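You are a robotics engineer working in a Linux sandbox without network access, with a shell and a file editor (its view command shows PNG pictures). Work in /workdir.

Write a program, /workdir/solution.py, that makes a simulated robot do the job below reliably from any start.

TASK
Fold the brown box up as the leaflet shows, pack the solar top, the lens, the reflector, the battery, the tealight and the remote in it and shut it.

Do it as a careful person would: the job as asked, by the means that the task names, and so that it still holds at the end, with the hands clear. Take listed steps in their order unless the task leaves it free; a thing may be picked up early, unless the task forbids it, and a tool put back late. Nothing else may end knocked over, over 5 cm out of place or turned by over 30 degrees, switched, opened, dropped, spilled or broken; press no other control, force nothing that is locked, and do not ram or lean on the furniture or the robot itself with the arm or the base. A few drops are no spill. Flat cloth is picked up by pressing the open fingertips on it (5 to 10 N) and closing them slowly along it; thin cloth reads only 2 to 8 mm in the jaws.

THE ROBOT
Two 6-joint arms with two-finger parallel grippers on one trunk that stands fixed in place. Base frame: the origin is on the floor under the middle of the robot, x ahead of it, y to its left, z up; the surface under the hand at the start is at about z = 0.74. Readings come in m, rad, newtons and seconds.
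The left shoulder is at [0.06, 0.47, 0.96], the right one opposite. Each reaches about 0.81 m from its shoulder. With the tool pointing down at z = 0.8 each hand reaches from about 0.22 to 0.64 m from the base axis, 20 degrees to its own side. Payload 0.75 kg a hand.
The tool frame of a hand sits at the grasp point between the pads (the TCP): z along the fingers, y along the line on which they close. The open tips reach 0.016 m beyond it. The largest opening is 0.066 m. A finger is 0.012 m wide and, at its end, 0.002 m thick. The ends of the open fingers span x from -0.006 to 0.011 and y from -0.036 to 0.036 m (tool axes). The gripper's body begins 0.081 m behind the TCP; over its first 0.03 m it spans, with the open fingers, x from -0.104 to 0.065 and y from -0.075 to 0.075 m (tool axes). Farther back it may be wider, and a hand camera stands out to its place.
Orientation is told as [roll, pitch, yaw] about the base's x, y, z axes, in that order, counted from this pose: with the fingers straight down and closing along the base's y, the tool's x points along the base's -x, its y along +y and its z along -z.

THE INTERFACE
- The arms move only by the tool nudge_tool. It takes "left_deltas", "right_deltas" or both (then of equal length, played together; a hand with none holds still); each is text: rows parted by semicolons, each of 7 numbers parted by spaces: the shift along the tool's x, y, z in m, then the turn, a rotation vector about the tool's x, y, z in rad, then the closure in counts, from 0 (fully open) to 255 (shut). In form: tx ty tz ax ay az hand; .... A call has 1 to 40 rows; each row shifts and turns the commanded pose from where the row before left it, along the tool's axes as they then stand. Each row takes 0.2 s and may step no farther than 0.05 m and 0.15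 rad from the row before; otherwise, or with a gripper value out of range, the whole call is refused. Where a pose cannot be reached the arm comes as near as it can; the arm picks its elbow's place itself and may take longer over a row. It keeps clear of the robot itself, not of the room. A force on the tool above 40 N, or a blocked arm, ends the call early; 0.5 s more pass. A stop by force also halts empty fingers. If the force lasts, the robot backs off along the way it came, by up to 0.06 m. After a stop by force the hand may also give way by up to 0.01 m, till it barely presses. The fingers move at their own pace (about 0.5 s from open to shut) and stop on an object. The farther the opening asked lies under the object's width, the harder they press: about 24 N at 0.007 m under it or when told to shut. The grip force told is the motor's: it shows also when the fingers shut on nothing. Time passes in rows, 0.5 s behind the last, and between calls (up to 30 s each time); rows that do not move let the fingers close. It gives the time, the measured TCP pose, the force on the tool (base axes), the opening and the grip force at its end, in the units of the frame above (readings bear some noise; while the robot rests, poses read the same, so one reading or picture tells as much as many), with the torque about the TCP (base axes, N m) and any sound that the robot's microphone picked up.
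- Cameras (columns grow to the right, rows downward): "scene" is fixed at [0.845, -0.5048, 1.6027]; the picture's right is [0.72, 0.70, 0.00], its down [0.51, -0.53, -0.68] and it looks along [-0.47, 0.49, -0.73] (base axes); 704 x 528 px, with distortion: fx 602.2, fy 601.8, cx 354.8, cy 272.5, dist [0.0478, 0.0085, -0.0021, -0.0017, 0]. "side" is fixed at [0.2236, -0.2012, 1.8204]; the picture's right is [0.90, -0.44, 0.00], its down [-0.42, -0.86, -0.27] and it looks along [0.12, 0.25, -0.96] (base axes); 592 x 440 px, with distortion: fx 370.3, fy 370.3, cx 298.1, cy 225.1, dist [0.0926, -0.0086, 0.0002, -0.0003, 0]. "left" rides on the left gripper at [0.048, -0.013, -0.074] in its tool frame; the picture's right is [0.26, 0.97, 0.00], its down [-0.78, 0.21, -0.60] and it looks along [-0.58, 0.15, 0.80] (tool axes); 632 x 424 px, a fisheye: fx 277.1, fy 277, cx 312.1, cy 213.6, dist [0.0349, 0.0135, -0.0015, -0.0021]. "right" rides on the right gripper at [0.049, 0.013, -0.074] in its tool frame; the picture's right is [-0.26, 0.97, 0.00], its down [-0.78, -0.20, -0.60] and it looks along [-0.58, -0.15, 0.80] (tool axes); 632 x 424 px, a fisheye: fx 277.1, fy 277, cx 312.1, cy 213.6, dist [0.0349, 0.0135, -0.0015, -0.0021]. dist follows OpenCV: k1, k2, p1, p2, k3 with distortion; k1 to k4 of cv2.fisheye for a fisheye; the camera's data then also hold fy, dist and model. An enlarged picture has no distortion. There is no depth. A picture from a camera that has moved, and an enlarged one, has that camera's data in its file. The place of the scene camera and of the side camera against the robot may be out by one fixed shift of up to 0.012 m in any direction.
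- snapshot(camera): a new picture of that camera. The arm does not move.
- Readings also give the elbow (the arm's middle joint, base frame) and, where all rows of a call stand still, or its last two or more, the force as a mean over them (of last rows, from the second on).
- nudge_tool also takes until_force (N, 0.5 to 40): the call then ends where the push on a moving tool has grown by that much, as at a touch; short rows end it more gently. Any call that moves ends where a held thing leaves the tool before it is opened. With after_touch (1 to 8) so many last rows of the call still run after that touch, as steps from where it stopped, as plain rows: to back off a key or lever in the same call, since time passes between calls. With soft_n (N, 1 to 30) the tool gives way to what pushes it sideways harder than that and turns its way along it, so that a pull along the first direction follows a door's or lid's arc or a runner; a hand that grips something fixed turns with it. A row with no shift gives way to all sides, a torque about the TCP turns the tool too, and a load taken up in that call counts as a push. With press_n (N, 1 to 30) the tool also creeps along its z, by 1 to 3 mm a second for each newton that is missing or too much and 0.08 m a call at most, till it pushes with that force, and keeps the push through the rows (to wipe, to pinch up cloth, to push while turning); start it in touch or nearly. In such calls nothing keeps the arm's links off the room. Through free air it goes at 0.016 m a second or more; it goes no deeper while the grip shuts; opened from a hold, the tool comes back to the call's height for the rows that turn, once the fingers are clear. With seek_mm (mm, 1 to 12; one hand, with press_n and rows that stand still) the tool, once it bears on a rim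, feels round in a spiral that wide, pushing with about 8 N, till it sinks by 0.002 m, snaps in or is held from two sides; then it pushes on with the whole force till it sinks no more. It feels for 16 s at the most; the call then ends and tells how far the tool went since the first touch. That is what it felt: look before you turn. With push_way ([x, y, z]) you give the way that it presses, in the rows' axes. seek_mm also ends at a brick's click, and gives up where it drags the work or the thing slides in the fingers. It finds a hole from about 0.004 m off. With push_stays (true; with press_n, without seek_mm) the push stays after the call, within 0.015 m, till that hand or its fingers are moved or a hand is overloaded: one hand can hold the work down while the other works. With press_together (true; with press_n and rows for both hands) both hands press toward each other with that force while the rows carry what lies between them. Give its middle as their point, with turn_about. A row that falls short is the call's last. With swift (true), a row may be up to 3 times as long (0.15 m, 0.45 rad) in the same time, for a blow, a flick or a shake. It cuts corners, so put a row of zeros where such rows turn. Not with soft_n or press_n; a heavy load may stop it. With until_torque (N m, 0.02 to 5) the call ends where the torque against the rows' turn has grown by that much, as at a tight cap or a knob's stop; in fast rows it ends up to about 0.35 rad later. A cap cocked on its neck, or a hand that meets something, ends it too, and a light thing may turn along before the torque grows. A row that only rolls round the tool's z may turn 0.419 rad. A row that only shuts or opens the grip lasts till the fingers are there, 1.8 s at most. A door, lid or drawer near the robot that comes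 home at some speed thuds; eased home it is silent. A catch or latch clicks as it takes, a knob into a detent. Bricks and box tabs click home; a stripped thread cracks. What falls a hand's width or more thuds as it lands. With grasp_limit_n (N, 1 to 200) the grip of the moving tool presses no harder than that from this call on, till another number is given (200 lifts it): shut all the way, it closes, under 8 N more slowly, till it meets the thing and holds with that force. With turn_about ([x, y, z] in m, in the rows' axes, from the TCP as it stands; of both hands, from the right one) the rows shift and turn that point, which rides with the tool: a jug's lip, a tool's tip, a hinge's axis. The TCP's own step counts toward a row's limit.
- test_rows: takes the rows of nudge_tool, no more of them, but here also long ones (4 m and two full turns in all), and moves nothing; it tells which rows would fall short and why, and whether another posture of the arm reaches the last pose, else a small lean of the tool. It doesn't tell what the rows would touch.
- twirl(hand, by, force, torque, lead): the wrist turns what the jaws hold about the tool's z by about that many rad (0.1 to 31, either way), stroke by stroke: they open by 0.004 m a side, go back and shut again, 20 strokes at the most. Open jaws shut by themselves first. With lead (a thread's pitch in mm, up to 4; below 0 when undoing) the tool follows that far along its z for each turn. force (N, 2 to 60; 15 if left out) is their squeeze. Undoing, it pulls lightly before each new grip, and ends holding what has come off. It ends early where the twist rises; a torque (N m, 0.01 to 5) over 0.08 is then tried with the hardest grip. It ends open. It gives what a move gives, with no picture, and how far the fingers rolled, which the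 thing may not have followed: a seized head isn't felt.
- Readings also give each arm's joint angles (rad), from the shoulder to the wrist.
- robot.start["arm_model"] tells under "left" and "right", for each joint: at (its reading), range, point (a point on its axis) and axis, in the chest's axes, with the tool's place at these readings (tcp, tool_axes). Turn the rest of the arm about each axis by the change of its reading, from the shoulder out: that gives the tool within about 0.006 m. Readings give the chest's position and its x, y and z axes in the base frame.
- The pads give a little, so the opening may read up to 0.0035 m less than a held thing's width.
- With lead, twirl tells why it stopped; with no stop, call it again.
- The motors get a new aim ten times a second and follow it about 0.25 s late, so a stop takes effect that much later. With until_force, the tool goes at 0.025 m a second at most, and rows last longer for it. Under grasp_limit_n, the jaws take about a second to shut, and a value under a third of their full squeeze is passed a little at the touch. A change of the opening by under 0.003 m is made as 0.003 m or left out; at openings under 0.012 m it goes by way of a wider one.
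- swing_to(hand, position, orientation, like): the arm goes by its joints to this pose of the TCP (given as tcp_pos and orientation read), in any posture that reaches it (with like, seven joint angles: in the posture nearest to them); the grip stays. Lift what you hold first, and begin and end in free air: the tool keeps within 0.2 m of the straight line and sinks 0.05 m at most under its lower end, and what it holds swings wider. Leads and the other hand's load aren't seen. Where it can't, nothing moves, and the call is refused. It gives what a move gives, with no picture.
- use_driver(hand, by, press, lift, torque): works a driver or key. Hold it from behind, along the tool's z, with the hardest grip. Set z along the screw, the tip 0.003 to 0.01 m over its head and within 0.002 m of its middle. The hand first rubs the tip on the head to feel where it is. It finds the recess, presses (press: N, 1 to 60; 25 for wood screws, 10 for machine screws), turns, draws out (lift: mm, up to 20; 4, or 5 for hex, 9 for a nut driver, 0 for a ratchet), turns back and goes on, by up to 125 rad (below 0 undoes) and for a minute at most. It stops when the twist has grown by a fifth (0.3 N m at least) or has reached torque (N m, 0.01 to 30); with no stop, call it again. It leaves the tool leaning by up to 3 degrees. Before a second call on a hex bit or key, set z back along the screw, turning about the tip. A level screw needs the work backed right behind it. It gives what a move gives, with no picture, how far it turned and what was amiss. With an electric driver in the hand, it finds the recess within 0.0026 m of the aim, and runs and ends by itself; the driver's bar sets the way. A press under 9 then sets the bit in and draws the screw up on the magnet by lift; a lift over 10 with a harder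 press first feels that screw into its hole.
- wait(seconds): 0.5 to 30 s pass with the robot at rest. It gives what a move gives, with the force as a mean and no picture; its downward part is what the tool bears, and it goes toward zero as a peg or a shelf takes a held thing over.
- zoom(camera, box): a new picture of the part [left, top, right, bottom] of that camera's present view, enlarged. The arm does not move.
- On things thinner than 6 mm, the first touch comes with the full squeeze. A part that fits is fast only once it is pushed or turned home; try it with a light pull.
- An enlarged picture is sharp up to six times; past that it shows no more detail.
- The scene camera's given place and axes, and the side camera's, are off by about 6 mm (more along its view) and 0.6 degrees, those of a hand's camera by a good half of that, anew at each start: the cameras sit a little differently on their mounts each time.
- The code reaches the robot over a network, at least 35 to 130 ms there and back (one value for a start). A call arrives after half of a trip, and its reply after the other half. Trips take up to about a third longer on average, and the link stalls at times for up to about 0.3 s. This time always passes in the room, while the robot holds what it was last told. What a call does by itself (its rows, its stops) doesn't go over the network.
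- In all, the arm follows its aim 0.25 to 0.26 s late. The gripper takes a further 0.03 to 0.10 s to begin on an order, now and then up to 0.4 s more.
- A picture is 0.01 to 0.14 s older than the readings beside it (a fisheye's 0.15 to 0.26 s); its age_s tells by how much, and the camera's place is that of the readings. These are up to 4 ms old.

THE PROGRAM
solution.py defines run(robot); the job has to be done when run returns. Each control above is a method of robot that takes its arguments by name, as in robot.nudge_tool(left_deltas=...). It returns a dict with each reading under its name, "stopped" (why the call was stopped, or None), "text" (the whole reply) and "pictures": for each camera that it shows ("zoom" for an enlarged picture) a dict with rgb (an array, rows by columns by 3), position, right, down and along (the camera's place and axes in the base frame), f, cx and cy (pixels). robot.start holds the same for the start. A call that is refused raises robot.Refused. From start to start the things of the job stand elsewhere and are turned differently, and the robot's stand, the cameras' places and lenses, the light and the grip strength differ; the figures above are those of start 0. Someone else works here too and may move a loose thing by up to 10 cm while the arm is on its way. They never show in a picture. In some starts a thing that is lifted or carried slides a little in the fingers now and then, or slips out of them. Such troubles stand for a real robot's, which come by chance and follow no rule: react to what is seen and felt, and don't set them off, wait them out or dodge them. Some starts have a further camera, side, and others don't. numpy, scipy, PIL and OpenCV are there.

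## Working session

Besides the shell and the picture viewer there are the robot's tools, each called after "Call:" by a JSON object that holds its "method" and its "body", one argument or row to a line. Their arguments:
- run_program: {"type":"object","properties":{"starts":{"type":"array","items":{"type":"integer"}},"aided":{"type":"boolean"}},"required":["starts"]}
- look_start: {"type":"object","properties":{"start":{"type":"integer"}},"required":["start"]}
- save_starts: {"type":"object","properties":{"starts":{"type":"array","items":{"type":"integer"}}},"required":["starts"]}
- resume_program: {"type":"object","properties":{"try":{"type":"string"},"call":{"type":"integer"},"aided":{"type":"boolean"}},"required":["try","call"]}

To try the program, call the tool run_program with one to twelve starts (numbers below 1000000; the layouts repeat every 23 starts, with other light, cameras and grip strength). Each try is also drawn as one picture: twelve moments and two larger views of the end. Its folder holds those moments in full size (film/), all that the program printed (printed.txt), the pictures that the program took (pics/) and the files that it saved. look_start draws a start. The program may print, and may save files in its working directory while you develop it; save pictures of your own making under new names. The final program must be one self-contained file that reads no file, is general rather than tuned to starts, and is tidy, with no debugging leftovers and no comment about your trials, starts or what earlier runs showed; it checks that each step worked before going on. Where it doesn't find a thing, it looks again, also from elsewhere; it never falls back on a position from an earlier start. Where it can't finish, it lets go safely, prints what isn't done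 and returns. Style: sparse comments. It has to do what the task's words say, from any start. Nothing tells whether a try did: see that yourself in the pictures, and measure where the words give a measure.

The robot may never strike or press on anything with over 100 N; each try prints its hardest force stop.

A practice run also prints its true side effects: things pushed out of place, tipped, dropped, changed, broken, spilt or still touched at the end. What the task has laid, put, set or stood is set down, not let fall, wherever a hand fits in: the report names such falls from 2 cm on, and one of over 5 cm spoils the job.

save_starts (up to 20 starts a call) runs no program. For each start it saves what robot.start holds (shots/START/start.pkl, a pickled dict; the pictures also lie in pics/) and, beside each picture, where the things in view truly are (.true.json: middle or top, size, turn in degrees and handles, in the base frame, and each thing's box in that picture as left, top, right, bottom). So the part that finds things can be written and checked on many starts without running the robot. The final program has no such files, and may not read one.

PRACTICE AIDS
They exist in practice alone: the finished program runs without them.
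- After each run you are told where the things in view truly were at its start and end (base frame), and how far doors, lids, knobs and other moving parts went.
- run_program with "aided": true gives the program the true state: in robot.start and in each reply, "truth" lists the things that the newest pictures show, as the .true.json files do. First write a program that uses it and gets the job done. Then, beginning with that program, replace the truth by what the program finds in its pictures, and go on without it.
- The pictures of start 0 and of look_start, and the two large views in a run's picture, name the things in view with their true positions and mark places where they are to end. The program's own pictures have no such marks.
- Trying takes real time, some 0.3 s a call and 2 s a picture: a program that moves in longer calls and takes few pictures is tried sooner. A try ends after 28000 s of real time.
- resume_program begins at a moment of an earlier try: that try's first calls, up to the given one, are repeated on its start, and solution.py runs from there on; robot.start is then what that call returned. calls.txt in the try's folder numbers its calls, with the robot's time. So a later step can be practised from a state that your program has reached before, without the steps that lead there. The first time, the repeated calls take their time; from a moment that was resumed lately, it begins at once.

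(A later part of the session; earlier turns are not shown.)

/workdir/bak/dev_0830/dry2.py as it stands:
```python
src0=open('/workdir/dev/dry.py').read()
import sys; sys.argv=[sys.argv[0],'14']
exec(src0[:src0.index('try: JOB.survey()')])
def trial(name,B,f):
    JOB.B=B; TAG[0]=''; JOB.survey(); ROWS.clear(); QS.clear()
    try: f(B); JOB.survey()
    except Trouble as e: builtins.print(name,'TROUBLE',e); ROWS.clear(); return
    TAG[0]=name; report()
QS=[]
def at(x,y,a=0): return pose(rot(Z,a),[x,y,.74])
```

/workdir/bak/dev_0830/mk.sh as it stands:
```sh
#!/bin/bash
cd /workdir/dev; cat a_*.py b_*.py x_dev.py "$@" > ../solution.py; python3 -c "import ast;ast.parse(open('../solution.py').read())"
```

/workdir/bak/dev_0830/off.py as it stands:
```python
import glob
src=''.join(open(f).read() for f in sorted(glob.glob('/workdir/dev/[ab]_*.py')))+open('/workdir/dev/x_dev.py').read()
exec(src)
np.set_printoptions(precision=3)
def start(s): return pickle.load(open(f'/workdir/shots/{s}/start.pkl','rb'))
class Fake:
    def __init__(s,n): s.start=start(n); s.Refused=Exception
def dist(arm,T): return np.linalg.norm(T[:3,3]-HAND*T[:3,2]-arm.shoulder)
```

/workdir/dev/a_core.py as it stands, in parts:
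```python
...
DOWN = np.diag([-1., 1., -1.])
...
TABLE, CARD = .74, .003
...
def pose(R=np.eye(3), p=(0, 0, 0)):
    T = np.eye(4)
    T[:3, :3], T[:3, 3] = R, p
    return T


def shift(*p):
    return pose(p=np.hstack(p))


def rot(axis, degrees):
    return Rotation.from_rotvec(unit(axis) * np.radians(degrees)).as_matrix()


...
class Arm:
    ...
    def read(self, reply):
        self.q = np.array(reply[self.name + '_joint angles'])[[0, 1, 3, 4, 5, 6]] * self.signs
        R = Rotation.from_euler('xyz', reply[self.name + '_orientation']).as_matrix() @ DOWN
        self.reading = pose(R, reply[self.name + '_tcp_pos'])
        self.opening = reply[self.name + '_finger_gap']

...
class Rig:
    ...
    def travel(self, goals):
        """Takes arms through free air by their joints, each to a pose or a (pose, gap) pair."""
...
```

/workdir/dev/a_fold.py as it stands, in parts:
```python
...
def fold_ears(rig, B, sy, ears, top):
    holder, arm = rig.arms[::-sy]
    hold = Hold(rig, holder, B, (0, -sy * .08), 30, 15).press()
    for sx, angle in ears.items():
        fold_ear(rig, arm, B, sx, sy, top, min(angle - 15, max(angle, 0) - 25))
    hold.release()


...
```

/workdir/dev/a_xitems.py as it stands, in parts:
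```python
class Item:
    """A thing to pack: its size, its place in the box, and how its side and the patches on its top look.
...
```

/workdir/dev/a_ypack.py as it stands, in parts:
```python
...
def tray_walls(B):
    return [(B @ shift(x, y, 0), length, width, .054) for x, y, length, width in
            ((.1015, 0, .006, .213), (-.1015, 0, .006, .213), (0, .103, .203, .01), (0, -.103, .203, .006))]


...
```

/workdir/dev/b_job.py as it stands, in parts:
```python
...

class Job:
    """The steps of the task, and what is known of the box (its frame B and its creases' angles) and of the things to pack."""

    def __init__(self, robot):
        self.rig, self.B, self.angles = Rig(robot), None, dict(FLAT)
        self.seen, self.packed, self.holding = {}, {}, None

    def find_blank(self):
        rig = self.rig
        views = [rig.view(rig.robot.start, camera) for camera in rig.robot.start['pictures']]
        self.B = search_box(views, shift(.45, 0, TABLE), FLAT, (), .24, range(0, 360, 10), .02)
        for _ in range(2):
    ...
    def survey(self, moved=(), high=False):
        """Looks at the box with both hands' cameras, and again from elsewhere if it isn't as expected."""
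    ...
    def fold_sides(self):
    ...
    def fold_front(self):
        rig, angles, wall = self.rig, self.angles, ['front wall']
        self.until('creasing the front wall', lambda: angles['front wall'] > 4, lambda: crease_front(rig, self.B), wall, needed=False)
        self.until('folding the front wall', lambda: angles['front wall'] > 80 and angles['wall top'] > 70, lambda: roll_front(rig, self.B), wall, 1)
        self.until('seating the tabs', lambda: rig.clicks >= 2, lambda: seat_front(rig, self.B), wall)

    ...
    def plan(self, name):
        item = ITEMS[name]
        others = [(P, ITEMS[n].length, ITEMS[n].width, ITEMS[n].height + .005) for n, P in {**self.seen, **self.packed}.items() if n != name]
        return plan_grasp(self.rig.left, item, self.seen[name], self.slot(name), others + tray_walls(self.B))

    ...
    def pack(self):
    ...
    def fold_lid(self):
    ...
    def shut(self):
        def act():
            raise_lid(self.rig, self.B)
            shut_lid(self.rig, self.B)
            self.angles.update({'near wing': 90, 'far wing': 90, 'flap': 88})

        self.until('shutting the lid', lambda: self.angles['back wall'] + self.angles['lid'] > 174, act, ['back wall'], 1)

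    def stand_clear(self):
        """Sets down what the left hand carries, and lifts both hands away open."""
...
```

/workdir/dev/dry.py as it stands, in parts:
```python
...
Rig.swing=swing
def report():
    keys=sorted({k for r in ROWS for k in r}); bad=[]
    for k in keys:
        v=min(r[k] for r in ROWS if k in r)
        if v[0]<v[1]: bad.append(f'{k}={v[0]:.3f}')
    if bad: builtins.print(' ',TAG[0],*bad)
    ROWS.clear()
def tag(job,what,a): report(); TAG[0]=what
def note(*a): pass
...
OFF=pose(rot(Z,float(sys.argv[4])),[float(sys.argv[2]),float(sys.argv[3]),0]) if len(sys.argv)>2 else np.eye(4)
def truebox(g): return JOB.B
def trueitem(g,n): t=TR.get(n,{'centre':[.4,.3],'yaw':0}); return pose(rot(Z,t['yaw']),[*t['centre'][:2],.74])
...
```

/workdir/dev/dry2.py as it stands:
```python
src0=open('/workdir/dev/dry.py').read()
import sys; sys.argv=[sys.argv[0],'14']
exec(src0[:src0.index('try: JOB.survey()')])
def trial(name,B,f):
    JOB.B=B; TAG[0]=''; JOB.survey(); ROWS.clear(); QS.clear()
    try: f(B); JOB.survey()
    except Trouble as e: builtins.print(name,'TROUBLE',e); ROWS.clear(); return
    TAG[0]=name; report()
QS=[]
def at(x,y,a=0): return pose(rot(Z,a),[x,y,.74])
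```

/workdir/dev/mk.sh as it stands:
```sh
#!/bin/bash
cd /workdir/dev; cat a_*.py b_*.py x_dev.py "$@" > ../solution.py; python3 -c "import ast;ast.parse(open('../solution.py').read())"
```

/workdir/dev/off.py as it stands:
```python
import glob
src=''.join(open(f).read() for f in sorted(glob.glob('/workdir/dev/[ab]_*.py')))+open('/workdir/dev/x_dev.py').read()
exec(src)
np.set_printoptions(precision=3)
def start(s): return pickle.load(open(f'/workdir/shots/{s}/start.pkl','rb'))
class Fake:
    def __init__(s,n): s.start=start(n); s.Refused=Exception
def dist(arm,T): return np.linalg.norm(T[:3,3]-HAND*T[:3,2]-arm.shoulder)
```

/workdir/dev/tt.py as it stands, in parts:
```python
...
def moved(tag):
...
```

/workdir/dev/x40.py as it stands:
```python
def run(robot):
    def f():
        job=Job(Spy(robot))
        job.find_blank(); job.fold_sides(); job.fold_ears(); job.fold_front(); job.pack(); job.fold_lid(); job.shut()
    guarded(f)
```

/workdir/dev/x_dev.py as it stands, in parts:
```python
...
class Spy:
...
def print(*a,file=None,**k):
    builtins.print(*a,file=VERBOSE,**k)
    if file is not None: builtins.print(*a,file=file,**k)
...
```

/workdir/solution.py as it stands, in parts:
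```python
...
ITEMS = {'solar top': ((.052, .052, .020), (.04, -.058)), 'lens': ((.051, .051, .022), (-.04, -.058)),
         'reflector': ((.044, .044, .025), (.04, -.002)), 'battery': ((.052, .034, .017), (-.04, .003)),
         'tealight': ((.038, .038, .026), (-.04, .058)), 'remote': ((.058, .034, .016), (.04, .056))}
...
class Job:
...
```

```bash
cd /workdir/dev; python3 - <<'E'
s=open('dry.py').read()
i=s.index('def truebox(g): return JOB.B')
s=s[:i].replace('def report():','def flush():').replace('def tag(job,what,a): report()','def tag(job,what,a): flush()')+'''def report(*a): pass
record=report_item=report
def track(views,B,A,moved,doubtful=()):
    w=TAG[0]; A=dict(A)
    for n in moved: A[n]=13 if 'creasing' in w else 95
    if 'side up' in w: A[moved[1]]=A[moved[2]]=-38
    if 'front wall' in moved and 'creasing' not in w: A['wall top']=90
    if 'tabs' in w: JOB.rig.clicks=2
    if 'shut' in w: A['lid']=90
    return (WHERE[0] if WHERE else B),A,.9
WHERE=[]
oc,od=carry,drag
def carry(g,B,G): oc(g,B,G); WHERE[:]=[G@OFF]
def drag(g,B,G): od(g,B,G); WHERE[:]=[G@OFF]
def fit_box(v,B,A,**k): return B,A,.9
def match_item(view,item,near,reach,*a):
    n=[k for k in ITEMS if ITEMS[k] is item][0]; t=TR[n]; return .9,pose(rot(Z,t['yaw']),[*t['centre'][:2],.74])
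Item.fills=lambda s,g: True
JOB=Job(Spy(Fake(S))); g=JOB.rig
t=TR['brown box']; JOB.B=pose(rot(Z,t['yaw']+180),[*t['centre'][:2],.74])
for a,s in zip(g.arms,(1,-1)): g.travel({a:pose(DOWN,[.3,s*.42,1.0])})
try: JOB.survey(); JOB.fold_sides(); JOB.fold_ears(); JOB.fold_front(); JOB.pack(); JOB.fold_lid(); JOB.shut(); JOB.stand_clear()
finally: flush(); builtins.print(g.robot.n,'calls')
'''
open('dry.py','w').write(s)
s=open('dry2.py').read().replace("TAG[0]=name; report()","TAG[0]=name; flush()").replace("JOB.B=B; TAG","WHERE[:]=[B]; JOB.B=B; TAG"); open('dry2.py','w').write(s)
E
time python3 dry.py 8; python3 dry.py 15 .005 -.005 2
```

```text
   r.reach=0.015
  creasing the near side l.xmin=0.197 r.leaflet=0.028
  creasing the far side l.xmin=0.179
  folding the near side up l.xmin=0.180
  folding the front ears in l.joint=0.063 l.reach=0.015
  folding the front wall hands=0.025 l.q4=0.199
  seating the tabs r.xmin=0.179
  solar top l.xmin=0.199
  lens l.xmin=0.179
  creasing the far wing l.joint=0.078 r.travelz=0.066
  folding the far wing in hands=0.020
  creasing the near wing r.travelz=0.068
  folding the near wing in r.xmin=0.196
  folding the flap in l.joint=0.107
462 calls
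  creasing the near side r.joint=0.092 r.leaflet=0.020
  creasing the far side l.xmin=0.183
  folding the far side up r.leaflet=0.028
  folding the near side up l.xmin=0.184
  folding the front ears in l.joint=0.061 l.reach=0.014
  folding the front wall hands=0.025
  seating the tabs r.xmin=0.182
  creasing the far wing l.joint=0.040 r.leaflet=0.023 r.travelz=0.066
  folding the far wing in hands=0.020 l.joint=0.092 r.leaflet=0.025
  creasing the near wing r.travelz=0.067
  folding the near wing in l.joint=0.090
  folding the flap in l.joint=0.069
461 calls
real	0m12.988s
user	0m12.792s
sys	0m0.123s
```

```bash
cd /workdir/dev; python3 - <<'E'
s=open('b_job.py').read()
s=s.replace("others + tray_walls(self.B))","others + tray_walls(self.B) + [PLATFORM])")
s=s.replace("\n\n\nclass Job:","\nPLATFORM = shift(0, 0, TABLE), .37, 1.4, .1\n\n\nclass Job:")
open('b_job.py','w').write(s)
E
python3 dry.py 8 | grep -i "lens\|solar"; ./mk.sh x40.py
```

```text
  solar top l.xmin=0.199
  lens l.reach=0.019 l.xmin=0.191
```

Call:
{"method": "run_program", "body": {
  "starts": [17,8,3],
  "aided": true
}}

```text
start 17: the program ran to its end; ended at 528 s after 249 calls; force stops 0; side effects: spares box is still touched; picture: runs/057_start17/film.png
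truly, at the start (base frame, m): brown box middle [0.39, -0.06, 0.741], turned -154.0 degrees; solar top middle [0.317, 0.252, 0.75], turned -1.0 degrees; brown box inside top [0.391, -0.062, 0.743], turned -154.0 degrees; lens middle [0.291, 0.403, 0.751], turned -30.0 degrees; reflector middle [0.481, 0.204, 0.752], turned -30.0 degrees; battery middle [0.4, 0.375, 0.748], turned -4.0 degrees; tealight middle [0.468, 0.363, 0.753], turned -13.0 degrees; remote middle [0.555, 0.349, 0.748], turned -1.0 degrees; brown box front wall middle [0.332, 0.059, 0.741], turned to -0.0 degrees (shut 90.0, open 0.0); brown box right front ear middle [0.218, 0.003, 0.741], turned to -0.0 degrees (shut 90.0, open 0.0); brown box wall top middle [0.319, 0.084, 0.741], turned to -0.0 degrees (shut 90.0, open 0.0); brown box inner wall middle [0.307, 0.11, 0.741], turned to 0.0 degrees (shut 90.0, open 0.0); brown box right side middle [0.276, -0.116, 0.741], turned to 0.0 degrees (shut 90.0, open 0.0); brown box left front ear middle [0.446, 0.114, 0.741], turned to -0.0 degrees (shut 90.0, open 0.0); brown box left side middle [0.504, -0.005, 0.741], turned to 0.0 degrees (shut 90.0, open 0.0); brown box back wall middle [0.448, -0.179, 0.741], turned to -0.0 degrees (shut 90.0, open 0.0)
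truly, at the end (base frame, m): brown box middle [0.405, -0.1, 0.741], turned -180.0 degrees; solar top middle [0.317, 0.252, 0.75], turned -1.0 degrees; brown box inside top [0.405, -0.102, 0.743], turned -180.0 degrees; lens middle [0.291, 0.403, 0.751], turned -30.0 degrees; reflector middle [0.481, 0.204, 0.752], turned -30.0 degrees; battery middle [0.4, 0.375, 0.748], turned -4.0 degrees; tealight middle [0.468, 0.363, 0.753], turned -13.0 degrees; remote middle [0.555, 0.349, 0.748], turned -1.0 degrees; brown box back wall middle [0.405, -0.232, 0.741], turned to 0.1 degrees (shut 90.0, open 0.0); brown box left front ear middle [0.523, 0.027, 0.767], turned to -38.3 degrees (shut 90.0, open 0.0); brown box left side middle [0.506, -0.1, 0.767], turned to 90.1 degrees (shut 90.0, open 0.0); brown box right back ear middle [0.285, -0.228, 0.764], turned to -32.2 degrees (shut 90.0, open 0.0); brown box front wall middle [0.404, 0.032, 0.742], turned to 0.1 degrees (shut 90.0, open 0.0); brown box right side middle [0.299, -0.101, 0.767], turned to 81.3 degrees (shut 90.0, open 0.0); brown box left back ear middle [0.524, -0.225, 0.767], turned to -38.3 degrees (shut 90.0, open 0.0); brown box wall top middle [0.404, 0.061, 0.742], turned to 0.4 degrees (shut 90.0, open 0.0)
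truly, parts that move: brown box front wall turns from 90 (shut) to 0 (open) degrees: -0 at the start, -0 to 1.6 on the way, 0.1 at the end; brown box right front ear turns from 90 (shut) to 0 (open) degrees: -0 at the start, -60.1 to 157.8 on the way, 92.2 at the end; brown box wall top turns from 90 (shut) to 0 (open) degrees: -0 at the start, -0 to 0.5 on the way, 0.4 at the end; brown box inner wall turns from 90 (shut) to 0 (open) degrees: 0 at the start, 0 to 0 on the way, -0 at the end; brown box right side turns from 90 (shut) to 0 (open) degrees: 0 at the start, -0.1 to 155.2 on the way, 81.3 at the end; brown box left front ear turns from 90 (shut) to 0 (open) degrees: -0 at the start, -69.2 to 0.1 on the way, -38.3 at the end; brown box left side turns from 90 (shut) to 0 (open) degrees: 0 at the start, 0 to 158.1 on the way, 90.1 at the end; brown box back wall turns from 90 (shut) to 0 (open) degrees: -0 at the start, -0.1 to 12.3 on the way, 0.1 at the end
FAILED folding the front ears in: Trouble('the left hand cannot reach [ 0.5 -0.   0.8]')

start 8: the program ran to its end; ended at 1425 s after 674 calls; force stops 0; side effects: none; picture: runs/057_start8/film.png
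truly, at the start (base frame, m): brown box middle [0.41, -0.03, 0.741], turned 165.0 degrees; solar top middle [0.28, 0.269, 0.75], turned -10.0 degrees; brown box inside top [0.409, -0.031, 0.743], turned 165.0 degrees; lens middle [0.265, 0.374, 0.751], turned -22.0 degrees; reflector middle [0.406, 0.276, 0.752], turned -12.0 degrees; battery middle [0.393, 0.367, 0.748], turned -7.0 degrees; tealight middle [0.562, 0.226, 0.753], turned -6.0 degrees; remote middle [0.5, 0.35, 0.748], turned -16.0 degrees; brown box right side middle [0.287, 0.004, 0.741], turned to 0.0 degrees (shut 90.0, open 0.0); brown box right front ear middle [0.322, 0.132, 0.741], turned to -0.0 degrees (shut 90.0, open 0.0); brown box right back ear middle [0.252, -0.123, 0.741], turned to 0.0 degrees (shut 90.0, open 0.0); brown box front wall middle [0.445, 0.098, 0.741], turned to -0.0 degrees (shut 90.0, open 0.0); brown box wall top middle [0.452, 0.126, 0.741], turned to -0.0 degrees (shut 90.0, open 0.0); brown box inner wall middle [0.46, 0.153, 0.741], turned to 0.0 degrees (shut 90.0, open 0.0); brown box back wall middle [0.374, -0.157, 0.741], turned to -0.0 degrees (shut 90.0, open 0.0); brown box left side middle [0.532, -0.064, 0.741], turned to 0.0 degrees (shut 90.0, open 0.0)
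truly, at the end (base frame, m): brown box middle [0.389, 0.194, 0.741], turned 175.0 degrees; solar top middle [0.423, 0.128, 0.753], turned -14.0 degrees; brown box inside top [0.388, 0.192, 0.743], turned 175.0 degrees; lens middle [0.347, 0.136, 0.754], turned -101.0 degrees; reflector middle [0.428, 0.185, 0.755], turned -31.0 degrees; battery middle [0.35, 0.196, 0.751], turned -96.0 degrees; tealight middle [0.351, 0.243, 0.756], turned -55.0 degrees; remote middle [0.433, 0.242, 0.751], turned -95.0 degrees; brown box wall top middle [0.398, 0.297, 0.793], turned to 85.4 degrees (shut 90.0, open 0.0); brown box right side middle [0.288, 0.202, 0.767], turned to 90.1 degrees (shut 90.0, open 0.0); brown box right lid wing middle [0.249, -0.058, 0.742], turned to 0.8 degrees (shut 90.0, open 0.0); brown box inner wall middle [0.397, 0.293, 0.768], turned to 93.8 degrees (shut 90.0, open 0.0); brown box front wall middle [0.398, 0.3, 0.767], turned to 89.5 degrees (shut 90.0, open 0.0); brown box lid middle [0.366, -0.065, 0.741], turned to 0.0 degrees (shut 90.0, open 0.0); brown box lid flap middle [0.355, -0.187, 0.742], turned to 0.4 degrees (shut 90.0, open 0.0); brown box left front ear middle [0.469, 0.29, 0.767], turned to 89.6 degrees (shut 90.0, open 0.0)
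truly, parts that move: brown box right side turns from 90 (shut) to 0 (open) degrees: 0 at the start, -0.1 to 152.5 on the way, 90.1 at the end; brown box right front ear turns from 90 (shut) to 0 (open) degrees: -0 at the start, -51 to 155.9 on the way, 89.6 at the end; brown box right back ear turns from 90 (shut) to 0 (open) degrees: 0 at the start, -51 to 154.3 on the way, 90.2 at the end; brown box front wall turns from 90 (shut) to 0 (open) degrees: -0 at the start, -0.1 to 90.9 on the way, 89.5 at the end; brown box wall top turns from 90 (shut) to 0 (open) degrees: -0 at the start, -0 to 98.2 on the way, 85.4 at the end; brown box inner wall turns from 90 (shut) to 0 (open) degrees: 0 at the start, 0 to 110.4 on the way, 93.8 at the end; brown box back wall turns from 90 (shut) to 0 (open) degrees: -0 at the start, -3.1 to 12.5 on the way, -0 at the end; brown box left side turns from 90 (shut) to 0 (open) degrees: 0 at the start, 0 to 154.6 on the way, 90.3 at the end
FAILED folding the far wing in: Trouble('folding the far wing in did not work')

start 3: the program ran to its end; ended at 475 s after 220 calls; force stops 0; side effects: spares box is still touched; picture: runs/057_start3/film.png
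truly, at the start (base frame, m): brown box middle [0.403, -0.064, 0.741], turned -177.0 degrees; solar top middle [0.312, 0.228, 0.75], turned -22.0 degrees; brown box inside top [0.403, -0.066, 0.743], turned -177.0 degrees; lens middle [0.35, 0.311, 0.751], turned 19.0 degrees; reflector middle [0.471, 0.265, 0.752], turned -4.0 degrees; battery middle [0.436, 0.352, 0.748], turned -3.0 degrees; tealight middle [0.536, 0.235, 0.753], turned -18.0 degrees; remote middle [0.564, 0.397, 0.748], turned 53.0 degrees; brown box right side middle [0.276, -0.071, 0.741], turned to 0.0 degrees (shut 90.0, open 0.0); brown box right front ear middle [0.27, 0.062, 0.741], turned to -0.0 degrees (shut 90.0, open 0.0); brown box front wall middle [0.397, 0.068, 0.741], turned to -0.0 degrees (shut 90.0, open 0.0); brown box wall top middle [0.395, 0.097, 0.741], turned to -0.0 degrees (shut 90.0, open 0.0); brown box inner wall middle [0.394, 0.125, 0.741], turned to 0.0 degrees (shut 90.0, open 0.0); brown box right back ear middle [0.283, -0.202, 0.741], turned to 0.0 degrees (shut 90.0, open 0.0); brown box back wall middle [0.41, -0.196, 0.741], turned to -0.0 degrees (shut 90.0, open 0.0); brown box left side middle [0.53, -0.058, 0.741], turned to 0.0 degrees (shut 90.0, open 0.0)
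truly, at the end (base frame, m): brown box middle [0.401, -0.103, 0.741], turned 179.0 degrees; solar top middle [0.312, 0.228, 0.75], turned -22.0 degrees; brown box inside top [0.401, -0.105, 0.743], turned 179.0 degrees; lens middle [0.35, 0.311, 0.751], turned 19.0 degrees; reflector middle [0.471, 0.265, 0.752], turned -4.0 degrees; battery middle [0.436, 0.352, 0.748], turned -3.0 degrees; tealight middle [0.536, 0.235, 0.753], turned -18.0 degrees; remote middle [0.564, 0.397, 0.748], turned 53.0 degrees; brown box back wall middle [0.398, -0.235, 0.741], turned to 0.1 degrees (shut 90.0, open 0.0); brown box right front ear middle [0.329, 0.0, 0.77], turned to 94.3 degrees (shut 90.0, open 0.0); brown box front wall middle [0.404, 0.029, 0.742], turned to 0.2 degrees (shut 90.0, open 0.0); brown box wall top middle [0.405, 0.058, 0.742], turned to 0.4 degrees (shut 90.0, open 0.0); brown box inner wall middle [0.406, 0.086, 0.742], turned to -0.0 degrees (shut 90.0, open 0.0); brown box right back ear middle [0.277, -0.226, 0.765], turned to -37.0 degrees (shut 90.0, open 0.0); brown box right side middle [0.297, -0.101, 0.767], turned to 84.0 degrees (shut 90.0, open 0.0); brown box left back ear middle [0.519, -0.231, 0.767], turned to -42.1 degrees (shut 90.0, open 0.0)
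truly, parts that move: brown box right side turns from 90 (shut) to 0 (open) degrees: 0 at the start, 0 to 158.2 on the way, 84 at the end; brown box right front ear turns from 90 (shut) to 0 (open) degrees: -0 at the start, -69.6 to 158.6 on the way, 94.3 at the end; brown box front wall turns from 90 (shut) to 0 (open) degrees: -0 at the start, -0 to 2 on the way, 0.2 at the end; brown box wall top turns from 90 (shut) to 0 (open) degrees: -0 at the start, -0 to 0.6 on the way, 0.4 at the end; brown box inner wall turns from 90 (shut) to 0 (open) degrees: 0 at the start, 0 to 0 on the way, -0 at the end; brown box right back ear turns from 90 (shut) to 0 (open) degrees: 0 at the start, -69.5 to 0.7 on the way, -37 at the end; brown box back wall turns from 90 (shut) to 0 (open) degrees: -0 at the start, -0 to 12.6 on the way, 0.1 at the end; brown box left side turns from 90 (shut) to 0 (open) degrees: 0 at the start, 0 to 159.8 on the way, 89.8 at the end
FAILED folding the front ears in: Trouble('the left hand cannot reach [ 0.5 -0.   0.8]')
```

```bash
cd /workdir/runs; cat 057_start8/out.txt; head -17 057_start8/verbose.txt | tr '\n' ';'; echo; cat 057_start17/out.txt 057_start3/out.txt; grep -n -A22 "## folding the far wing in 0" 057_start8/verbose.txt
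```

```text
 q96 [-0 2 -0.3] @0.410,-0.028,-15
moving the box  q98 [1 2 0.2] @0.400,-0.098,0
moving the box 1 q98 [2 2 0.3] @0.396,-0.089,0
creasing the near side JUMP brown box 97 [0.368, -0.095, 0.806] [0.392, -0.096, 0.743] 0.125
 q97 [1 2 -0.2] Nside=8/8 @0.394,-0.096,-1
creasing the far side JUMP brown box 123 [0.413, -0.098, 0.802] [0.394, -0.098, 0.756] 0.117
 q96 [1 2 0.0] Nside=12/13 Fside=13/0 @0.396,-0.094,-1
folding the far side up  q98 [1 2 -0.0] Fside=91/0 Ffear=-31/0 Fbear=-31/0 @0.391,-0.097,-1
folding the near side up  q97 [1 1 -0.2] Nside=86/86 Nfear=-24/-26 Nbear=-25/-26 @0.393,-0.099,-0
folding the front ears in  q94 [1 1 -0.2] Nfear=90/92 Fside=82/0 Ffear=88/0 @0.394,-0.099,-0
folding the back ears in  q96 [1 2 -0.2] Nbear=90/-26 Fbear=86/0 @0.394,-0.099,-0
creasing the front wall JUMP brown box 311 [0.393, -0.101, 0.742] [0.393, -0.076, 0.814] 0.123
JUMP brown box 313 [0.393, -0.075, 0.814] [0.393, -0.099, 0.761] 0.126
 q95 [1 2 0.6] fwall=8/7 Nside=91/90 @0.394,-0.100,-0
folding the front wall  q97 [2 1 0.5] fwall=90/90 walltop=88/76 innerwall=92/103 Fside=90/0 @0.396,-0.100,-1
seating the tabs  q94 [3 1 -0.3] fwall=80/89 walltop=45/89 innerwall=27/90 @0.397,-0.100,-0
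moving the box  q94 [2 0 -0.4] @0.387,0.020,-0
solar top (-2 0 13) lens (1 3 14) reflector (-1 0 15) battery (1 3 11) tealight (-2 -3 16) remote (1 -1 11)  q94 [3 0 -0.4] @0.388,0.020,-0
moving the box  q94 [2 1 0.1] @0.400,0.180,0
creasing the far wing  q93 [2 1 0.4] Fwing=27/0 @0.396,0.188,0
folding the far wing in  q95 [2 0 -0.3] @0.394,0.189,-1
folding the far wing in 1 q95 [1 1 -0.1] @0.392,0.192,-3
folding the far wing in 2 q96 [1 1 0.1] @0.390,0.195,-5
TEXT 1 nudge_tool left joints allow a turn about the tool's z of: [3.142, -2.793];TEXT 1 nudge_tool right joints allow a turn about the tool's z of: [2.618, -3.316];left 177 0.02 [419.1 -23.9];left 155 0.39 [421.2 -26.9];left 145 0.42 [418.8 -25.9];left 155 0.65 [417.9 -24.8];left 140 0.67 [417.7 -23.9];left 166 0.7 [418.6 -24.7];left 188 0.7 [417.8 -24. ];left 98 0.75 [417.9 -24. ];right 138 0.71 [411.1 -29.6];right 132 0.68 [410.8 -28.7];right 133 0.69 [410.  -28.6];right 202 0.7 [410.2 -29.4];right 108 0.71 [409.6 -29.6];right 187 0.75 [411.3 -29.5];right 140 0.74 [411.6 -28.9];
 q92 [-4 4 0.5] @0.384,-0.059,27
moving the box  q96 [-5 2 0.5] @0.411,-0.107,3
moving the box 1 q96 [-6 2 0.7] @0.392,-0.088,1
creasing the near side JUMP brown box 100 [0.373, -0.094, 0.805] [0.396, -0.095, 0.745] 0.132
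 q95 [-6 2 0.6] Nside=9/9 @0.393,-0.095,-0
creasing the far side JUMP brown box 131 [0.421, -0.098, 0.805] [0.4, -0.098, 0.756] 0.11
 q96 [-6 2 1.0] Nside=13/14 Fside=15/0 @0.396,-0.094,-0
folding the far side up  q95 [-6 2 0.7] Fside=90/0 Ffear=-39/-0 Fbear=-39/0 @0.393,-0.096,-0
folding the near side up  q94 [-5 0 0.9] Nside=82/82 Nfear=-32/-32 Nbear=-31/-32 @0.399,-0.100,1
folding the front ears in  q97 [2 1 0.0] @0.405,-0.063,3
moving the box  q96 [2 2 -0.1] @0.400,-0.093,-1
creasing the near side JUMP brown box 85 [0.372, -0.097, 0.806] [0.396, -0.098, 0.746] 0.116
 q95 [1 1 -0.2] Nside=9/9 @0.398,-0.098,-2
creasing the far side JUMP brown box 112 [0.417, -0.1, 0.802] [0.398, -0.099, 0.756] 0.12
 q96 [1 2 0.7] Nside=13/14 Fside=13/0 @0.401,-0.096,-2
folding the far side up  q95 [1 1 0.5] Fside=90/0 Ffear=-42/0 Fbear=-43/0 @0.399,-0.098,-3
folding the near side up  q92 [1 0 -0.2] Nside=87/86 Nfear=-35/-37 Nbear=-36/-37 @0.402,-0.103,-1
folding the front ears in 196:## folding the far wing in 0 call 554
197-folding the far wing in  a 28.724849668879337 e -4.4 0.2 b 2.6 -0.1 Fside=90.3 Flidwing=34.4 [0.394, 0.188] 180.0
198- a 38.72484966887934 e -4.3 2.2 b 5.1 -1.9 Fside=90.3 Flidwing=36.1 [0.393, 0.189] 179.0
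199- a 48.72484966887934 e -3.6 6.0 b 6.9 -6.3 Fside=90.3 Flidwing=23.7 [0.392, 0.189] 179.0
200- a 58.72484966887934 e -1.4 2.1 b 6.5 -8.7 Fside=90.3 Flidwing=23.7 [0.392, 0.189] 179.0
201- a 68.72484966887933 e -5.7 0.9 b 8.3 -10.2 Fside=90.3 Flidwing=23.7 [0.392, 0.189] 179.0
202- a 78.72484966887933 e -4.7 1.8 b 9.2 -12.6 Fside=90.3 Flidwing=23.7 [0.392, 0.189] 179.0
203- a 88.72484966887933 e -4.0 2.4 b 9.3 -15.5 Fside=90.3 Flidwing=23.7 [0.392, 0.189] 179.0
204- a 98.72484966887933 e -2.7 2.2 b 8.1 -18.1 Fside=90.3 Flidwing=23.7 [0.392, 0.189] 179.0
205- a 108.72484966887933 e -1.5 1.5 b 5.8 -20.2 Fside=90.3 Flidwing=23.7 [0.392, 0.189] 179.0
206- a 118.72484966887933 e -2.4 0.8 b 3.6 -21.3 Fside=90.3 Flidwing=23.7 [0.392, 0.189] 179.0
207- a 128.72484966887933 e -1.1 0.9 b 0.5 -22.1 Fside=90.3 Flidwing=23.7 [0.392, 0.189] 179.0
208- a 138.72484966887933 e -2.3 1.5 b -2.0 -22.8 Fside=90.3 Flidwing=23.7 [0.392, 0.189] 179.0
209- a 148.72484966887933 e -1.9 -2.6 b -4.8 -20.5 Fside=90.3 Flidwing=23.7 [0.392, 0.189] 179.0
210- a 158.72484966887933 e -3.3 -2.7 b -6.3 -17.8 Fside=90.3 Flidwing=23.7 [0.392, 0.189] 179.0
211- a 168.72484966887933 e -2.6 -1.6 b -7.7 -15.5 Fside=90.3 Flidwing=23.7 [0.392, 0.189] 179.0
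212- a 174 e -1.8 -1.0 b -8.0 -14.1 Fside=90.3 Flidwing=23.7 [0.392, 0.189] 179.0
213- a 174 e -0.8 0.8 b -7.5 -14.6 Fside=90.3 Flidwing=23.6 [0.392, 0.189] 179.0
214- a 174 e -0.3 0.3 b -7.4 -14.8 Fside=90.3 Flidwing=23.6 [0.392, 0.189] 179.0
215- q95 [2 0 -0.3] @0.394,0.189,-1
216-## folding the far wing in 1 call 592
217-folding the far wing in 1 a 28.00516676935629 e 1.2 4.2 b -0.7 -2.5 Fside=90.3 Flidwing=31.1 [0.392, 0.189] 178.0
218- a 38.00516676935629 e -2.9 1.7 b 0.6 -3.4 Fside=90.3 Flidwing=33.5 [0.392, 0.19] 178.0
```

```bash
cd /workdir/runs; ls 052_start14 ../bak | head -40; for r in 051_start0 052_start14; do echo $r; grep -A7 "def fold_wing" $r/solution.py 2>/dev/null; grep -A7 "## folding the far wing in 0" $r/verbose.txt; done; grep -A6 "## folding the far wing in 0" 053_start8/verbose.txt;  grep -B6 "## folding the far wing in 0" 057_start8/verbose.txt
```

```text
../bak:
a_core.py
a_fold.py
a_pack.py
a_pack_old.py
a_vis.py
a_vis_2.py
dev_0830

052_start14:
c116.pkl
c156.pkl
c194.pkl
c239.pkl
c281.pkl
c301.pkl
c343.pkl
c355.pkl
c365.pkl
c388.pkl
c409.pkl
c429.pkl
c451.pkl
c473.pkl
c504.pkl
c514.pkl
c547.pkl
c55.pkl
c590.pkl
c616.pkl
c658.pkl
c66.pkl
c702.pkl
c91.pkl
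calls.txt
film
film.png
log.pkl
out.txt
pics
051_start0
def fold_wing(rig, B, sx, start, top):
    hold = Hold(rig, rig.left, B, (sx * .03, -.265), 45).press()
    Fold(rig, rig.right, B @ hinge(sx * .098, -.315, 90 - 90 * sx), .041, start).touch().push(hold, top)
    hold.release()


def fold_flap(rig, B, start, top):
    fold = Fold(rig, rig.right, B @ hinge(0, -.3605, -90), .0425, max(start, 12), 10, 40)
## folding the far wing in 0 call 571
folding the far wing in  a 24.6 e 0.1 2.4 b -0.1 -1.5 Flidwing=32.2 Fside=90.1 [0.392, 0.179] 179.0
 a 34.6 e -0.4 1.5 b -0.1 -2.3 Flidwing=39.2 Fside=90.1 [0.392, 0.179] 179.0
 a 44.6 e 1.4 0.9 b -1.3 -2.8 Flidwing=46.6 Fside=90.1 [0.392, 0.179] 179.0
 a 54.6 e 0.6 -0.6 b -2.2 -2.2 Flidwing=54.2 Fside=90.1 [0.392, 0.179] 179.0
 a 64.6 e 1.0 -3.5 b -3.2 0.3 Flidwing=60.6 Fside=90.1 [0.392, 0.179] 179.0
 a 74.6 e 1.7 -2.1 b -4.1 2.1 Flidwing=72.7 Fside=90.0 [0.392, 0.179] 179.0
 a 84.6 e -2.3 1.2 b -2.3 2.1 Flidwing=84.5 Fside=90.0 [0.392, 0.179] 179.0
052_start14
def fold_wing(rig, B, sx, start, top):
    hold = Hold(rig, rig.left, B, (sx * .03, -.265), 45).press()
    Fold(rig, rig.right, B @ hinge(sx * .098, -.315, 90 - 90 * sx), .041, start).touch().push(hold, top)
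    hold.release()


def fold_flap(rig, B, start, top):
    fold = Fold(rig, rig.right, B @ hinge(0, -.3605, -90), .0425, max(start, 12), 10, 40)
## folding the far wing in 0 call 547
folding the far wing in  a 19.3 e 2.5 3.5 b -1.5 -2.1 Flidwing=27.3 [0.385, 0.179] 179.0
 a 29.3 e 1.6 -0.5 b -2.8 -1.5 Flidwing=32.0 [0.386, 0.179] 179.0
 a 39.3 e -0.6 -1.0 b -2.7 -0.4 Flidwing=38.7 [0.387, 0.178] 178.0
 a 49.3 e -1.0 -1.4 b -2.1 0.9 Flidwing=47.9 [0.387, 0.178] 178.0
 a 59.3 e -0.2 -2.9 b -1.8 3.0 Flidwing=55.8 [0.387, 0.178] 178.0
 a 69.3 e -0.6 -3.3 b -0.8 5.2 Flidwing=63.2 [0.387, 0.178] 178.0
 a 79.3 e -1.7 0.8 b 1.1 4.8 Fside=89.1 Flidwing=78.5 [0.387, 0.178] 178.0
## folding the far wing in 0 call 611
folding the far wing in  a 22.5 e -2.8 1.0 b 1.7 -0.6 Fside=89.1 Flidwing=23.1 [0.393, 0.187] 178.0
 a 32.5 e -5.0 -1.8 b 4.5 0.2 Fside=89.1 Flidwing=28.0 [0.393, 0.187] 178.0
 a 42.5 e -6.2 5.7 b 8.2 -4.0 Fside=89.1 Flidwing=20.0 [0.392, 0.188] 178.0
 a 52.5 e -0.6 2.7 b 7.7 -7.0 Fside=89.1 Flidwing=20.0 [0.392, 0.188] 178.0
 a 62.5 e -3.5 1.1 b 8.5 -8.9 Fside=89.1 Flidwing=20.0 [0.392, 0.188] 178.0
 a 72.5 e -3.6 1.1 b 9.0 -10.9 Fside=89.1 Flidwing=20.0 [0.392, 0.188] 178.0
 lowered fwall=90.3 walltop=86.4 innerwall=94.2 [0.399, 0.18] -180.0
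 w 22 e [0.  3.4 3.1] Flidwing=28.6 [0.394, 0.187] -179.0
 w 34 e [0.8 1.6 0.3] Flidwing=33.2 [0.395, 0.186] -179.0
 w 45 e [ 0.  -0.2  1.9] Flidwing=46.0 [0.395, 0.185] -179.0
 w 45 e [-0.2 -1.   1.4] Flidwing=46.1 [0.396, 0.185] -179.0
 q93 [2 1 0.4] Fwing=27/0 @0.396,0.188,0
## folding the far wing in 0 call 554
```

```bash
cd /workdir/runs; sed -n 553,566p 057_start8/calls.txt | cut -c1-330; ls -d 05[3-7]*; ls 057_start8; diff <(sed -n '/^class Fold/,/^def drag/p' 052_start14/solution.py) <(sed -n '/^class Fold/,/^def drag/p' 057_start8/solution.py);  diff <(sed -n '/^class Arm/,/^class View/p' 052_start14/solution.py) <(sed -n '/^class Arm/,/^class View/p' 057_start8/solution.py)
```

```text
553 1177.0 s snapshot
554 1177.1 s snapshot
555 1186.9 s nudge_tool
556 1188.5 s nudge_tool
557 1197.0 s nudge_tool
558 1198.7 s nudge_tool
559 1201.5 s nudge_tool
560 1203.4 s nudge_tool
561 1204.2 s nudge_tool
562 1205.0 s nudge_tool
563 1206.0 s nudge_tool
564 1207.6 s nudge_tool
565 1208.6 s nudge_tool
566 1209.8 s nudge_tool
053_start14
053_start15
053_start17
053_start20
053_start8
054_start8
055_start7
056_start8
057_start17
057_start3
057_start8
c105.pkl
c131.pkl
c171.pkl
c211.pkl
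c254.pkl
c301.pkl
c320.pkl
c368.pkl
c394.pkl
c404.pkl
c421.pkl
c443.pkl
c457.pkl
c474.pkl
c491.pkl
c511.pkl
c525.pkl
c554.pkl
c56.pkl
c592.pkl
c633.pkl
c67.pkl
c79.pkl
calls.txt
film
film.png
log.pkl
out.txt
pics
printed.txt
solution.py
verbose.txt
8a9,12
>     def hover(self):
>         self.rig.travel({self.arm: (shift(0, 0, .09) @ self.tool(self.start, .008 * X), self.gap(self.start))})
>         return self
> 
10,12c14
<         outside = self.tool(self.start, .008 * X)
<         self.rig.travel({self.arm: (shift(0, 0, .09) @ outside, self.gap(self.start))})
<         self.rig.move({self.arm: [outside]}, step=.015)
---
>         self.rig.move({self.arm: [self.tool(self.start, .008 * X)]}, step=.015)
10c10
<         self.trim = np.zeros(6)
---
>         self.trim, self.astray = np.zeros(6), False
100c100
<         arm.sent = sent
---
>         arm.sent, arm.astray = sent, False
143a144,145
>             for arm in self.arms:
>                 arm.astray = True
160c162
<             if np.abs(arm.q - arm.aim).max() > .04:
---
>             if arm.astray or np.abs(arm.q - arm.aim).max() > .04:
179,181c181,184
<         reply = self.robot.snapshot(camera=camera)
<         arm = {a.name: a for a in self.arms}.get(camera)
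<         return View(reply['pictures'][camera], camera, arm)
---
>         return self.view(self.robot.snapshot(camera=camera), camera)
> 
>     def view(self, reply, camera):
>         return View(reply['pictures'][camera], camera, {arm.name: arm for arm in self.arms}.get(camera))
229a233,236
>     def hover(self):
>         self.rig.travel({self.arm: (shift(0, 0, .09) @ self.tool(self.start, .008 * X), self.gap(self.start))})
>         return self
> 
231,233c238
<         outside = self.tool(self.start, .008 * X)
<         self.rig.travel({self.arm: (shift(0, 0, .09) @ outside, self.gap(self.start))})
<         self.rig.move({self.arm: [outside]}, step=.015)
---
>         self.rig.move({self.arm: [self.tool(self.start, .008 * X)]}, step=.015)
284c289
<     rig.move({arm: [arm.pushing(tool(arm, t), force[arm], corner()) for t in (.1, .5, 1, 1)] for arm in spots}, step=.008)
---
>     rig.move({arm: [arm.pushing(tool(arm, t), force[arm], corner()) for t in (.1, .5, 1.3, 1.3)] for arm in spots}, step=.008)
327c332
<     Fold(rig, arm, B @ hinge(sx * .1015, -.005, 90 - 90 * sx), .05, start).touch().push(hold, top)
---
>     Fold(rig, arm, B @ hinge(sx * .1015, -.005, 90 - 90 * sx), .05, start).hover().touch().push(hold, top)
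335c340
<         fold_ear(rig, arm, B, sx, sy, top, max(angle, 0) - 25)
---
>         fold_ear(rig, arm, B, sx, sy, top, min(angle - 15, max(angle, 0) - 25))
459c464
<     go(-.0135, .005, .016, 0, 0)
---
>     go(-.0135, .007, .016, 0, 0)
461,462c466,467
<     for closure, down in (0, 8), (0, 16), (.005, 8), (.008, 8), (.011, 8), (.014, 8):
<         go(-.0095, .005, .009, closure, down)
---
>     for closure, down in (0, 0), (0, 8), (.005, 8), (.008, 8), (.011, 8), (.014, 8):
>         go(-.0095, .007, .009, closure, down)
467,473c472,486
<     arm = rig.left
<     T = tool_at(stance(arm, B @ hinge(0, .1, 180), -5, 28)[0], apply(B, [0, .0995, .053]))
<     rig.travel({arm: (shift(0, 0, .05) @ T, 0)})
<     rig.move({arm: [shift(0, 0, .006) @ T]}, step=.015)
<     rig.settle([arm], .0015)
<     rig.move({arm: [arm.pushing(T, -15 * Z)] * 2}, step=.004)
<     rig.move({arm: [shift(0, 0, .005) @ T, shift(0, 0, .06) @ T]}, step=.01)
---
>     """Squeezes the foot of the inner wall and eases off again, while the other hand presses the tabs down."""
>     left, right = rig.arms
>     T = tool_at(stance(right, B @ hinge(0, .1, 205), 3, 43)[0], apply(B, [-.085, .0995, .054]))
>     held = take_front(rig, B, .072, .011)
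>     rig.travel({right: (shift(0, -.1, .06) @ T, 0)})
>     note(rig, f' pinched {1000*left.opening:.1f}', 'fwall|top|inner')
>     rig.move({right: [shift(0, 0, .02) @ T, shift(0, 0, .006) @ T]}, step=.015)
>     rig.settle([right], .0015)
>     rig.move({right: [right.pushing(T, -16 * Z)] * 2}, step=.004)
>     note(rig, f' pressed {1000*apply(inv(B),right.tip())}', 'fwall|top|inner')
>     for closure in .005, .008, .011, .014:
>         rig.move({left: [(held, closure), held]})
>         note(rig, f' gap {1000*left.opening:.1f}', 'fwall|top|inner')
>     rig.move({right: [shift(0, 0, .005) @ T, shift(0, 0, .02) @ T, shift(0, -.1, .06) @ T]}, step=.015)
>     let_go(rig, left, held)
488,490c501,503
< def take_front(rig, B):
<     lean = np.interp(B[1, 3], [-.05, .1], [20, -3])
<     return pinch(rig, rig.left, tool_at(stance(rig.left, B @ hinge(0, .103, 90), lean)[0], apply(B, [.002, .103, .018])))
---
> def take_front(rig, B, x=.002, z=.018):
>     lean = np.interp(B[1, 3], [-.1, .1], [25, -3])
>     return pinch(rig, rig.left, tool_at(stance(rig.left, B @ hinge(0, .103, 90), lean)[0], apply(B, [x, .103, z])))
550,551c563,565
<     hold = Hold(rig, rig.left, B, (sx * .03, -.265), 45).press()
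<     Fold(rig, rig.right, B @ hinge(sx * .098, -.315, 90 - 90 * sx), .041, start).touch().push(hold, top)
---
>     fold = Fold(rig, rig.right, B @ hinge(sx * .098, -.315, 90 - 90 * sx), .041, start, 33 + 3 * sx).hover()
>     hold = Hold(rig, rig.left, B, (.015, -.262), 47).press()
>     fold.touch().push(hold, top)
558c572
<         fold.touch()
---
>         fold.hover().touch()
659,699d672
< 
< 
< ITEMS = {'solar top': ((.052, .052, .020), (.04, -.058)), 'lens': ((.051, .051, .022), (-.04, -.058)),
<          'reflector': ((.044, .044, .025), (.04, -.002)), 'battery': ((.052, .034, .017), (-.04, .003)),
<          'tealight': ((.038, .038, .026), (-.04, .058)), 'remote': ((.058, .034, .016), (.04, .056))}
< 
< 
< def grasps(arm, name, P, Q):
<     """Poses that take the item at P and set it down at Q (frames under the item, x along it), the plainest first."""
<     length, width, height = ITEMS[name][0]
<     found = []
<     for lean in 5, 15, 22, 30, 38:
<         held = tool_at(rot(Y, lean) @ rot(Z, 180) @ DOWN, [0, 0, max(.4 * height, .004 + .005 * np.sin(np.radians(lean)))])
<         for spin in range(0, 360, 180 if length > width else 15):
<             take, put = P @ turn(Z, spin) @ held, Q @ held
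<             joints = [arm.solve(shift(0, 0, z) @ T) for T in (take, put) for z in (-.01, .07)]
<             if all(q is not None and q[1] < 1.1 for q in joints):
<                 found.append((lean + 10 * np.abs(joints[0] - joints[2])[3:].max(), take, put))
<     return [grasp[1:] for grasp in sorted(found, key=lambda grasp: grasp[0])]
< 
< 
< def pack(rig, arm, name, P, B):
<     (length, width, height), slot = ITEMS[name]
<     take, put = grasps(arm, name, P, B @ pose(rot(Z, 90), (*slot, CARD)))[0]
<     up = shift(0, 0, .075)
<     rig.travel({arm: (take @ shift(0, 0, -.08), OPEN)})
<     glance(rig, arm, name)  # note(
<     rig.move({arm: [(take @ shift(0, 0, -.03), min(OPEN, width + .02))]}, step=.02)
<     rig.settle([arm], .002)
<     rig.move({arm: [take]}, step=.01)
<     rig.settle([arm], .002)
<     glance(rig, arm, name)  # note(
<     rig.move({arm: [(take, 0), take, take]})
<     rig.move({arm: [up @ take, up @ put]}, step=.02)
<     rig.move({arm: [shift(0, 0, .03) @ put]}, step=.015)
<     rig.settle([arm], .002)
<     glance(rig, arm, name)  # note(
<     rig.move({arm: [put, arm.pushing(put, -2 * Z)]}, step=.008)
<     held = arm.opening
<     rig.move({arm: [(put, held + .01), put, put, up @ put]}, step=.015)
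<     t = rig.robot.truth[name]; print(name, 1000*held, 1000*apply(inv(truebox(rig)), t['centre']), t['tilt'])  # note(
```

```bash
cd /workdir/runs; cat ../dev/x33.py; tail -6 054_start8/solution.py; for s in 8 14 15 17 20; do grep -h "creasing the far wing" 053_start$s/out.txt; grep -A3 "## folding the far wing in 0" 053_start$s/verbose.txt | cut -c1-110; done; grep -h "far wing" 052_start14/out.txt 051_start0/out.txt
```

```text
def run(robot):
    def f():
        g=Rig(Spy(robot)); rs=np.random.RandomState(0); D=[]
        g.swing(g.right,pose(DOWN,[.3,-.35,1.0]))
        for k in range(14):
            while True:
                TL=pose(rot(X,-rs.uniform(0,45))@rot(Y,rs.uniform(-25,10))@rot(Z,rs.choice([0,-90,180,-90])+rs.uniform(-10,10))@DOWN,[rs.uniform(.33,.46),rs.uniform(0,.1),.9])
                if g.left.solve(TL) is not None: break
            g.swing(g.left,TL); g.left.gap=rs.choice([0,.066]); g.move({g.left:[TL]})
            for j in range(8):
                R0=rot(X,rs.uniform(0,40))@rot(Y,rs.uniform(-35,10))@rot(Z,rs.choice([0,90,180,90])+rs.uniform(-10,10))@DOWN
                p0=TL[:3,3]+[rs.uniform(-.15,.08),0,rs.uniform(-.02,.06)]
                Ts=[pose(R0,p0+[0,y,0]) for y in np.arange(-.2,.06,.007)]
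                qs=[g.right.solve(T) for T in Ts]
                n=next((i for i,q in enumerate(qs) if q is None),len(qs))
                if n<15: continue
                last=g.right.sent; rows=[]; gap=rs.choice([0,255])
                for T in Ts[:n]:
                    rows.append(' '.join(f'{v:.6f}' for v in to_vector(inv(last)@T))+f' {gap}'); last=T
                try: r=g.robot.test_rows(right_deltas=';'.join(rows))
                except Exception as e: print(e); continue
                D.append((g.left.sent,g.left.q,g.left.gap,Ts[:n],qs[:n],gap,r['text']))
        pickle.dump(D,open('D.pkl','wb'))
    guarded(f)
    finish(); open('verbose.txt','w').write(VERBOSE.getvalue()); builtins.print(end)
def run(robot):
    def f():
        job=loadjob(robot,'053_start8/c357')
        seat_front(job.rig,job.B); job.survey()
    guarded(f)
creasing the far wing   -> far wing=20 wall top=85 inner wall=94 [0.395, 0.186] -1
## folding the far wing in 0 call 611
folding the far wing in  a 22.5 e -2.8 1.0 b 1.7 -0.6 Fside=89.1 Flidwing=23.1 [0.393, 0.187] 178.0
 a 32.5 e -5.0 -1.8 b 4.5 0.2 Fside=89.1 Flidwing=28.0 [0.393, 0.187] 178.0
 a 42.5 e -6.2 5.7 b 8.2 -4.0 Fside=89.1 Flidwing=20.0 [0.392, 0.188] 178.0
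creasing the far wing   -> far wing=20 [0.394, 0.186] -1
## folding the far wing in 0 call 564
folding the far wing in  a 22.3 e -5.3 0.5 b 3.2 -0.3 Flidwing=22.0 [0.393, 0.186] 178.0
 a 32.3 e -6.8 -1.1 b 7.2 -0.2 Flidwing=26.2 [0.392, 0.187] 178.0
 a 42.3 e -6.2 5.3 b 10.8 -4.6 Flidwing=19.7 [0.391, 0.187] 177.0
creasing the far wing   -> far wing=23 [0.395, 0.19] -1
## folding the far wing in 0 call 584
folding the far wing in  a 24.6 e -2.8 1.5 b 1.7 -0.9 Flidwing=25.0 Fside=90.0 [0.394, 0.19] 178.0
 a 34.6 e -5.9 0.0 b 5.0 -1.2 Flidwing=28.5 Fside=90.0 [0.393, 0.191] 178.0
 a 44.6 e -4.2 1.5 b 7.3 -3.0 Flidwing=31.8 Fside=90.0 [0.392, 0.191] 177.0
creasing the far wing   -> far wing=23 [0.393, 0.185] 0
## folding the far wing in 0 call 616
folding the far wing in  a 25.3 e -1.4 3.9 b 0.9 -2.3 Fside=88.9 Flidwing=26.5 [0.392, 0.185] 179.0
 a 35.3 e -4.3 2.1 b 3.0 -3.7 Fside=88.9 Flidwing=30.1 [0.392, 0.185] 179.0
 a 45.3 e -3.8 5.7 b 4.6 -7.6 Fside=88.9 Flidwing=22.6 [0.391, 0.185] 178.0
creasing the far wing   -> far wing=24 [0.4, 0.189] 2
## folding the far wing in 0 call 595
folding the far wing in  a 25.5 e -1.4 2.2 b 0.8 -1.3 Nside=90.5 Flidwing=25.5 [0.399, 0.189] -179.0
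 a 35.5 e -4.0 2.6 b 3.0 -3.0 Flidwing=29.7 Fside=90.1 [0.398, 0.189] -179.0
 a 45.5 e -1.7 6.6 b 3.4 -7.4 Flidwing=23.2 Fside=90.1 [0.397, 0.19] -180.0
creasing the far wing   -> far wing=17 [0.385, 0.179] -1
folding the far wing in   -> far wing=98 [0.387, 0.178] -2
creasing the far wing   -> far wing=23 [0.392, 0.179] -1
folding the far wing in   -> far wing=101 [0.391, 0.179] -1
```

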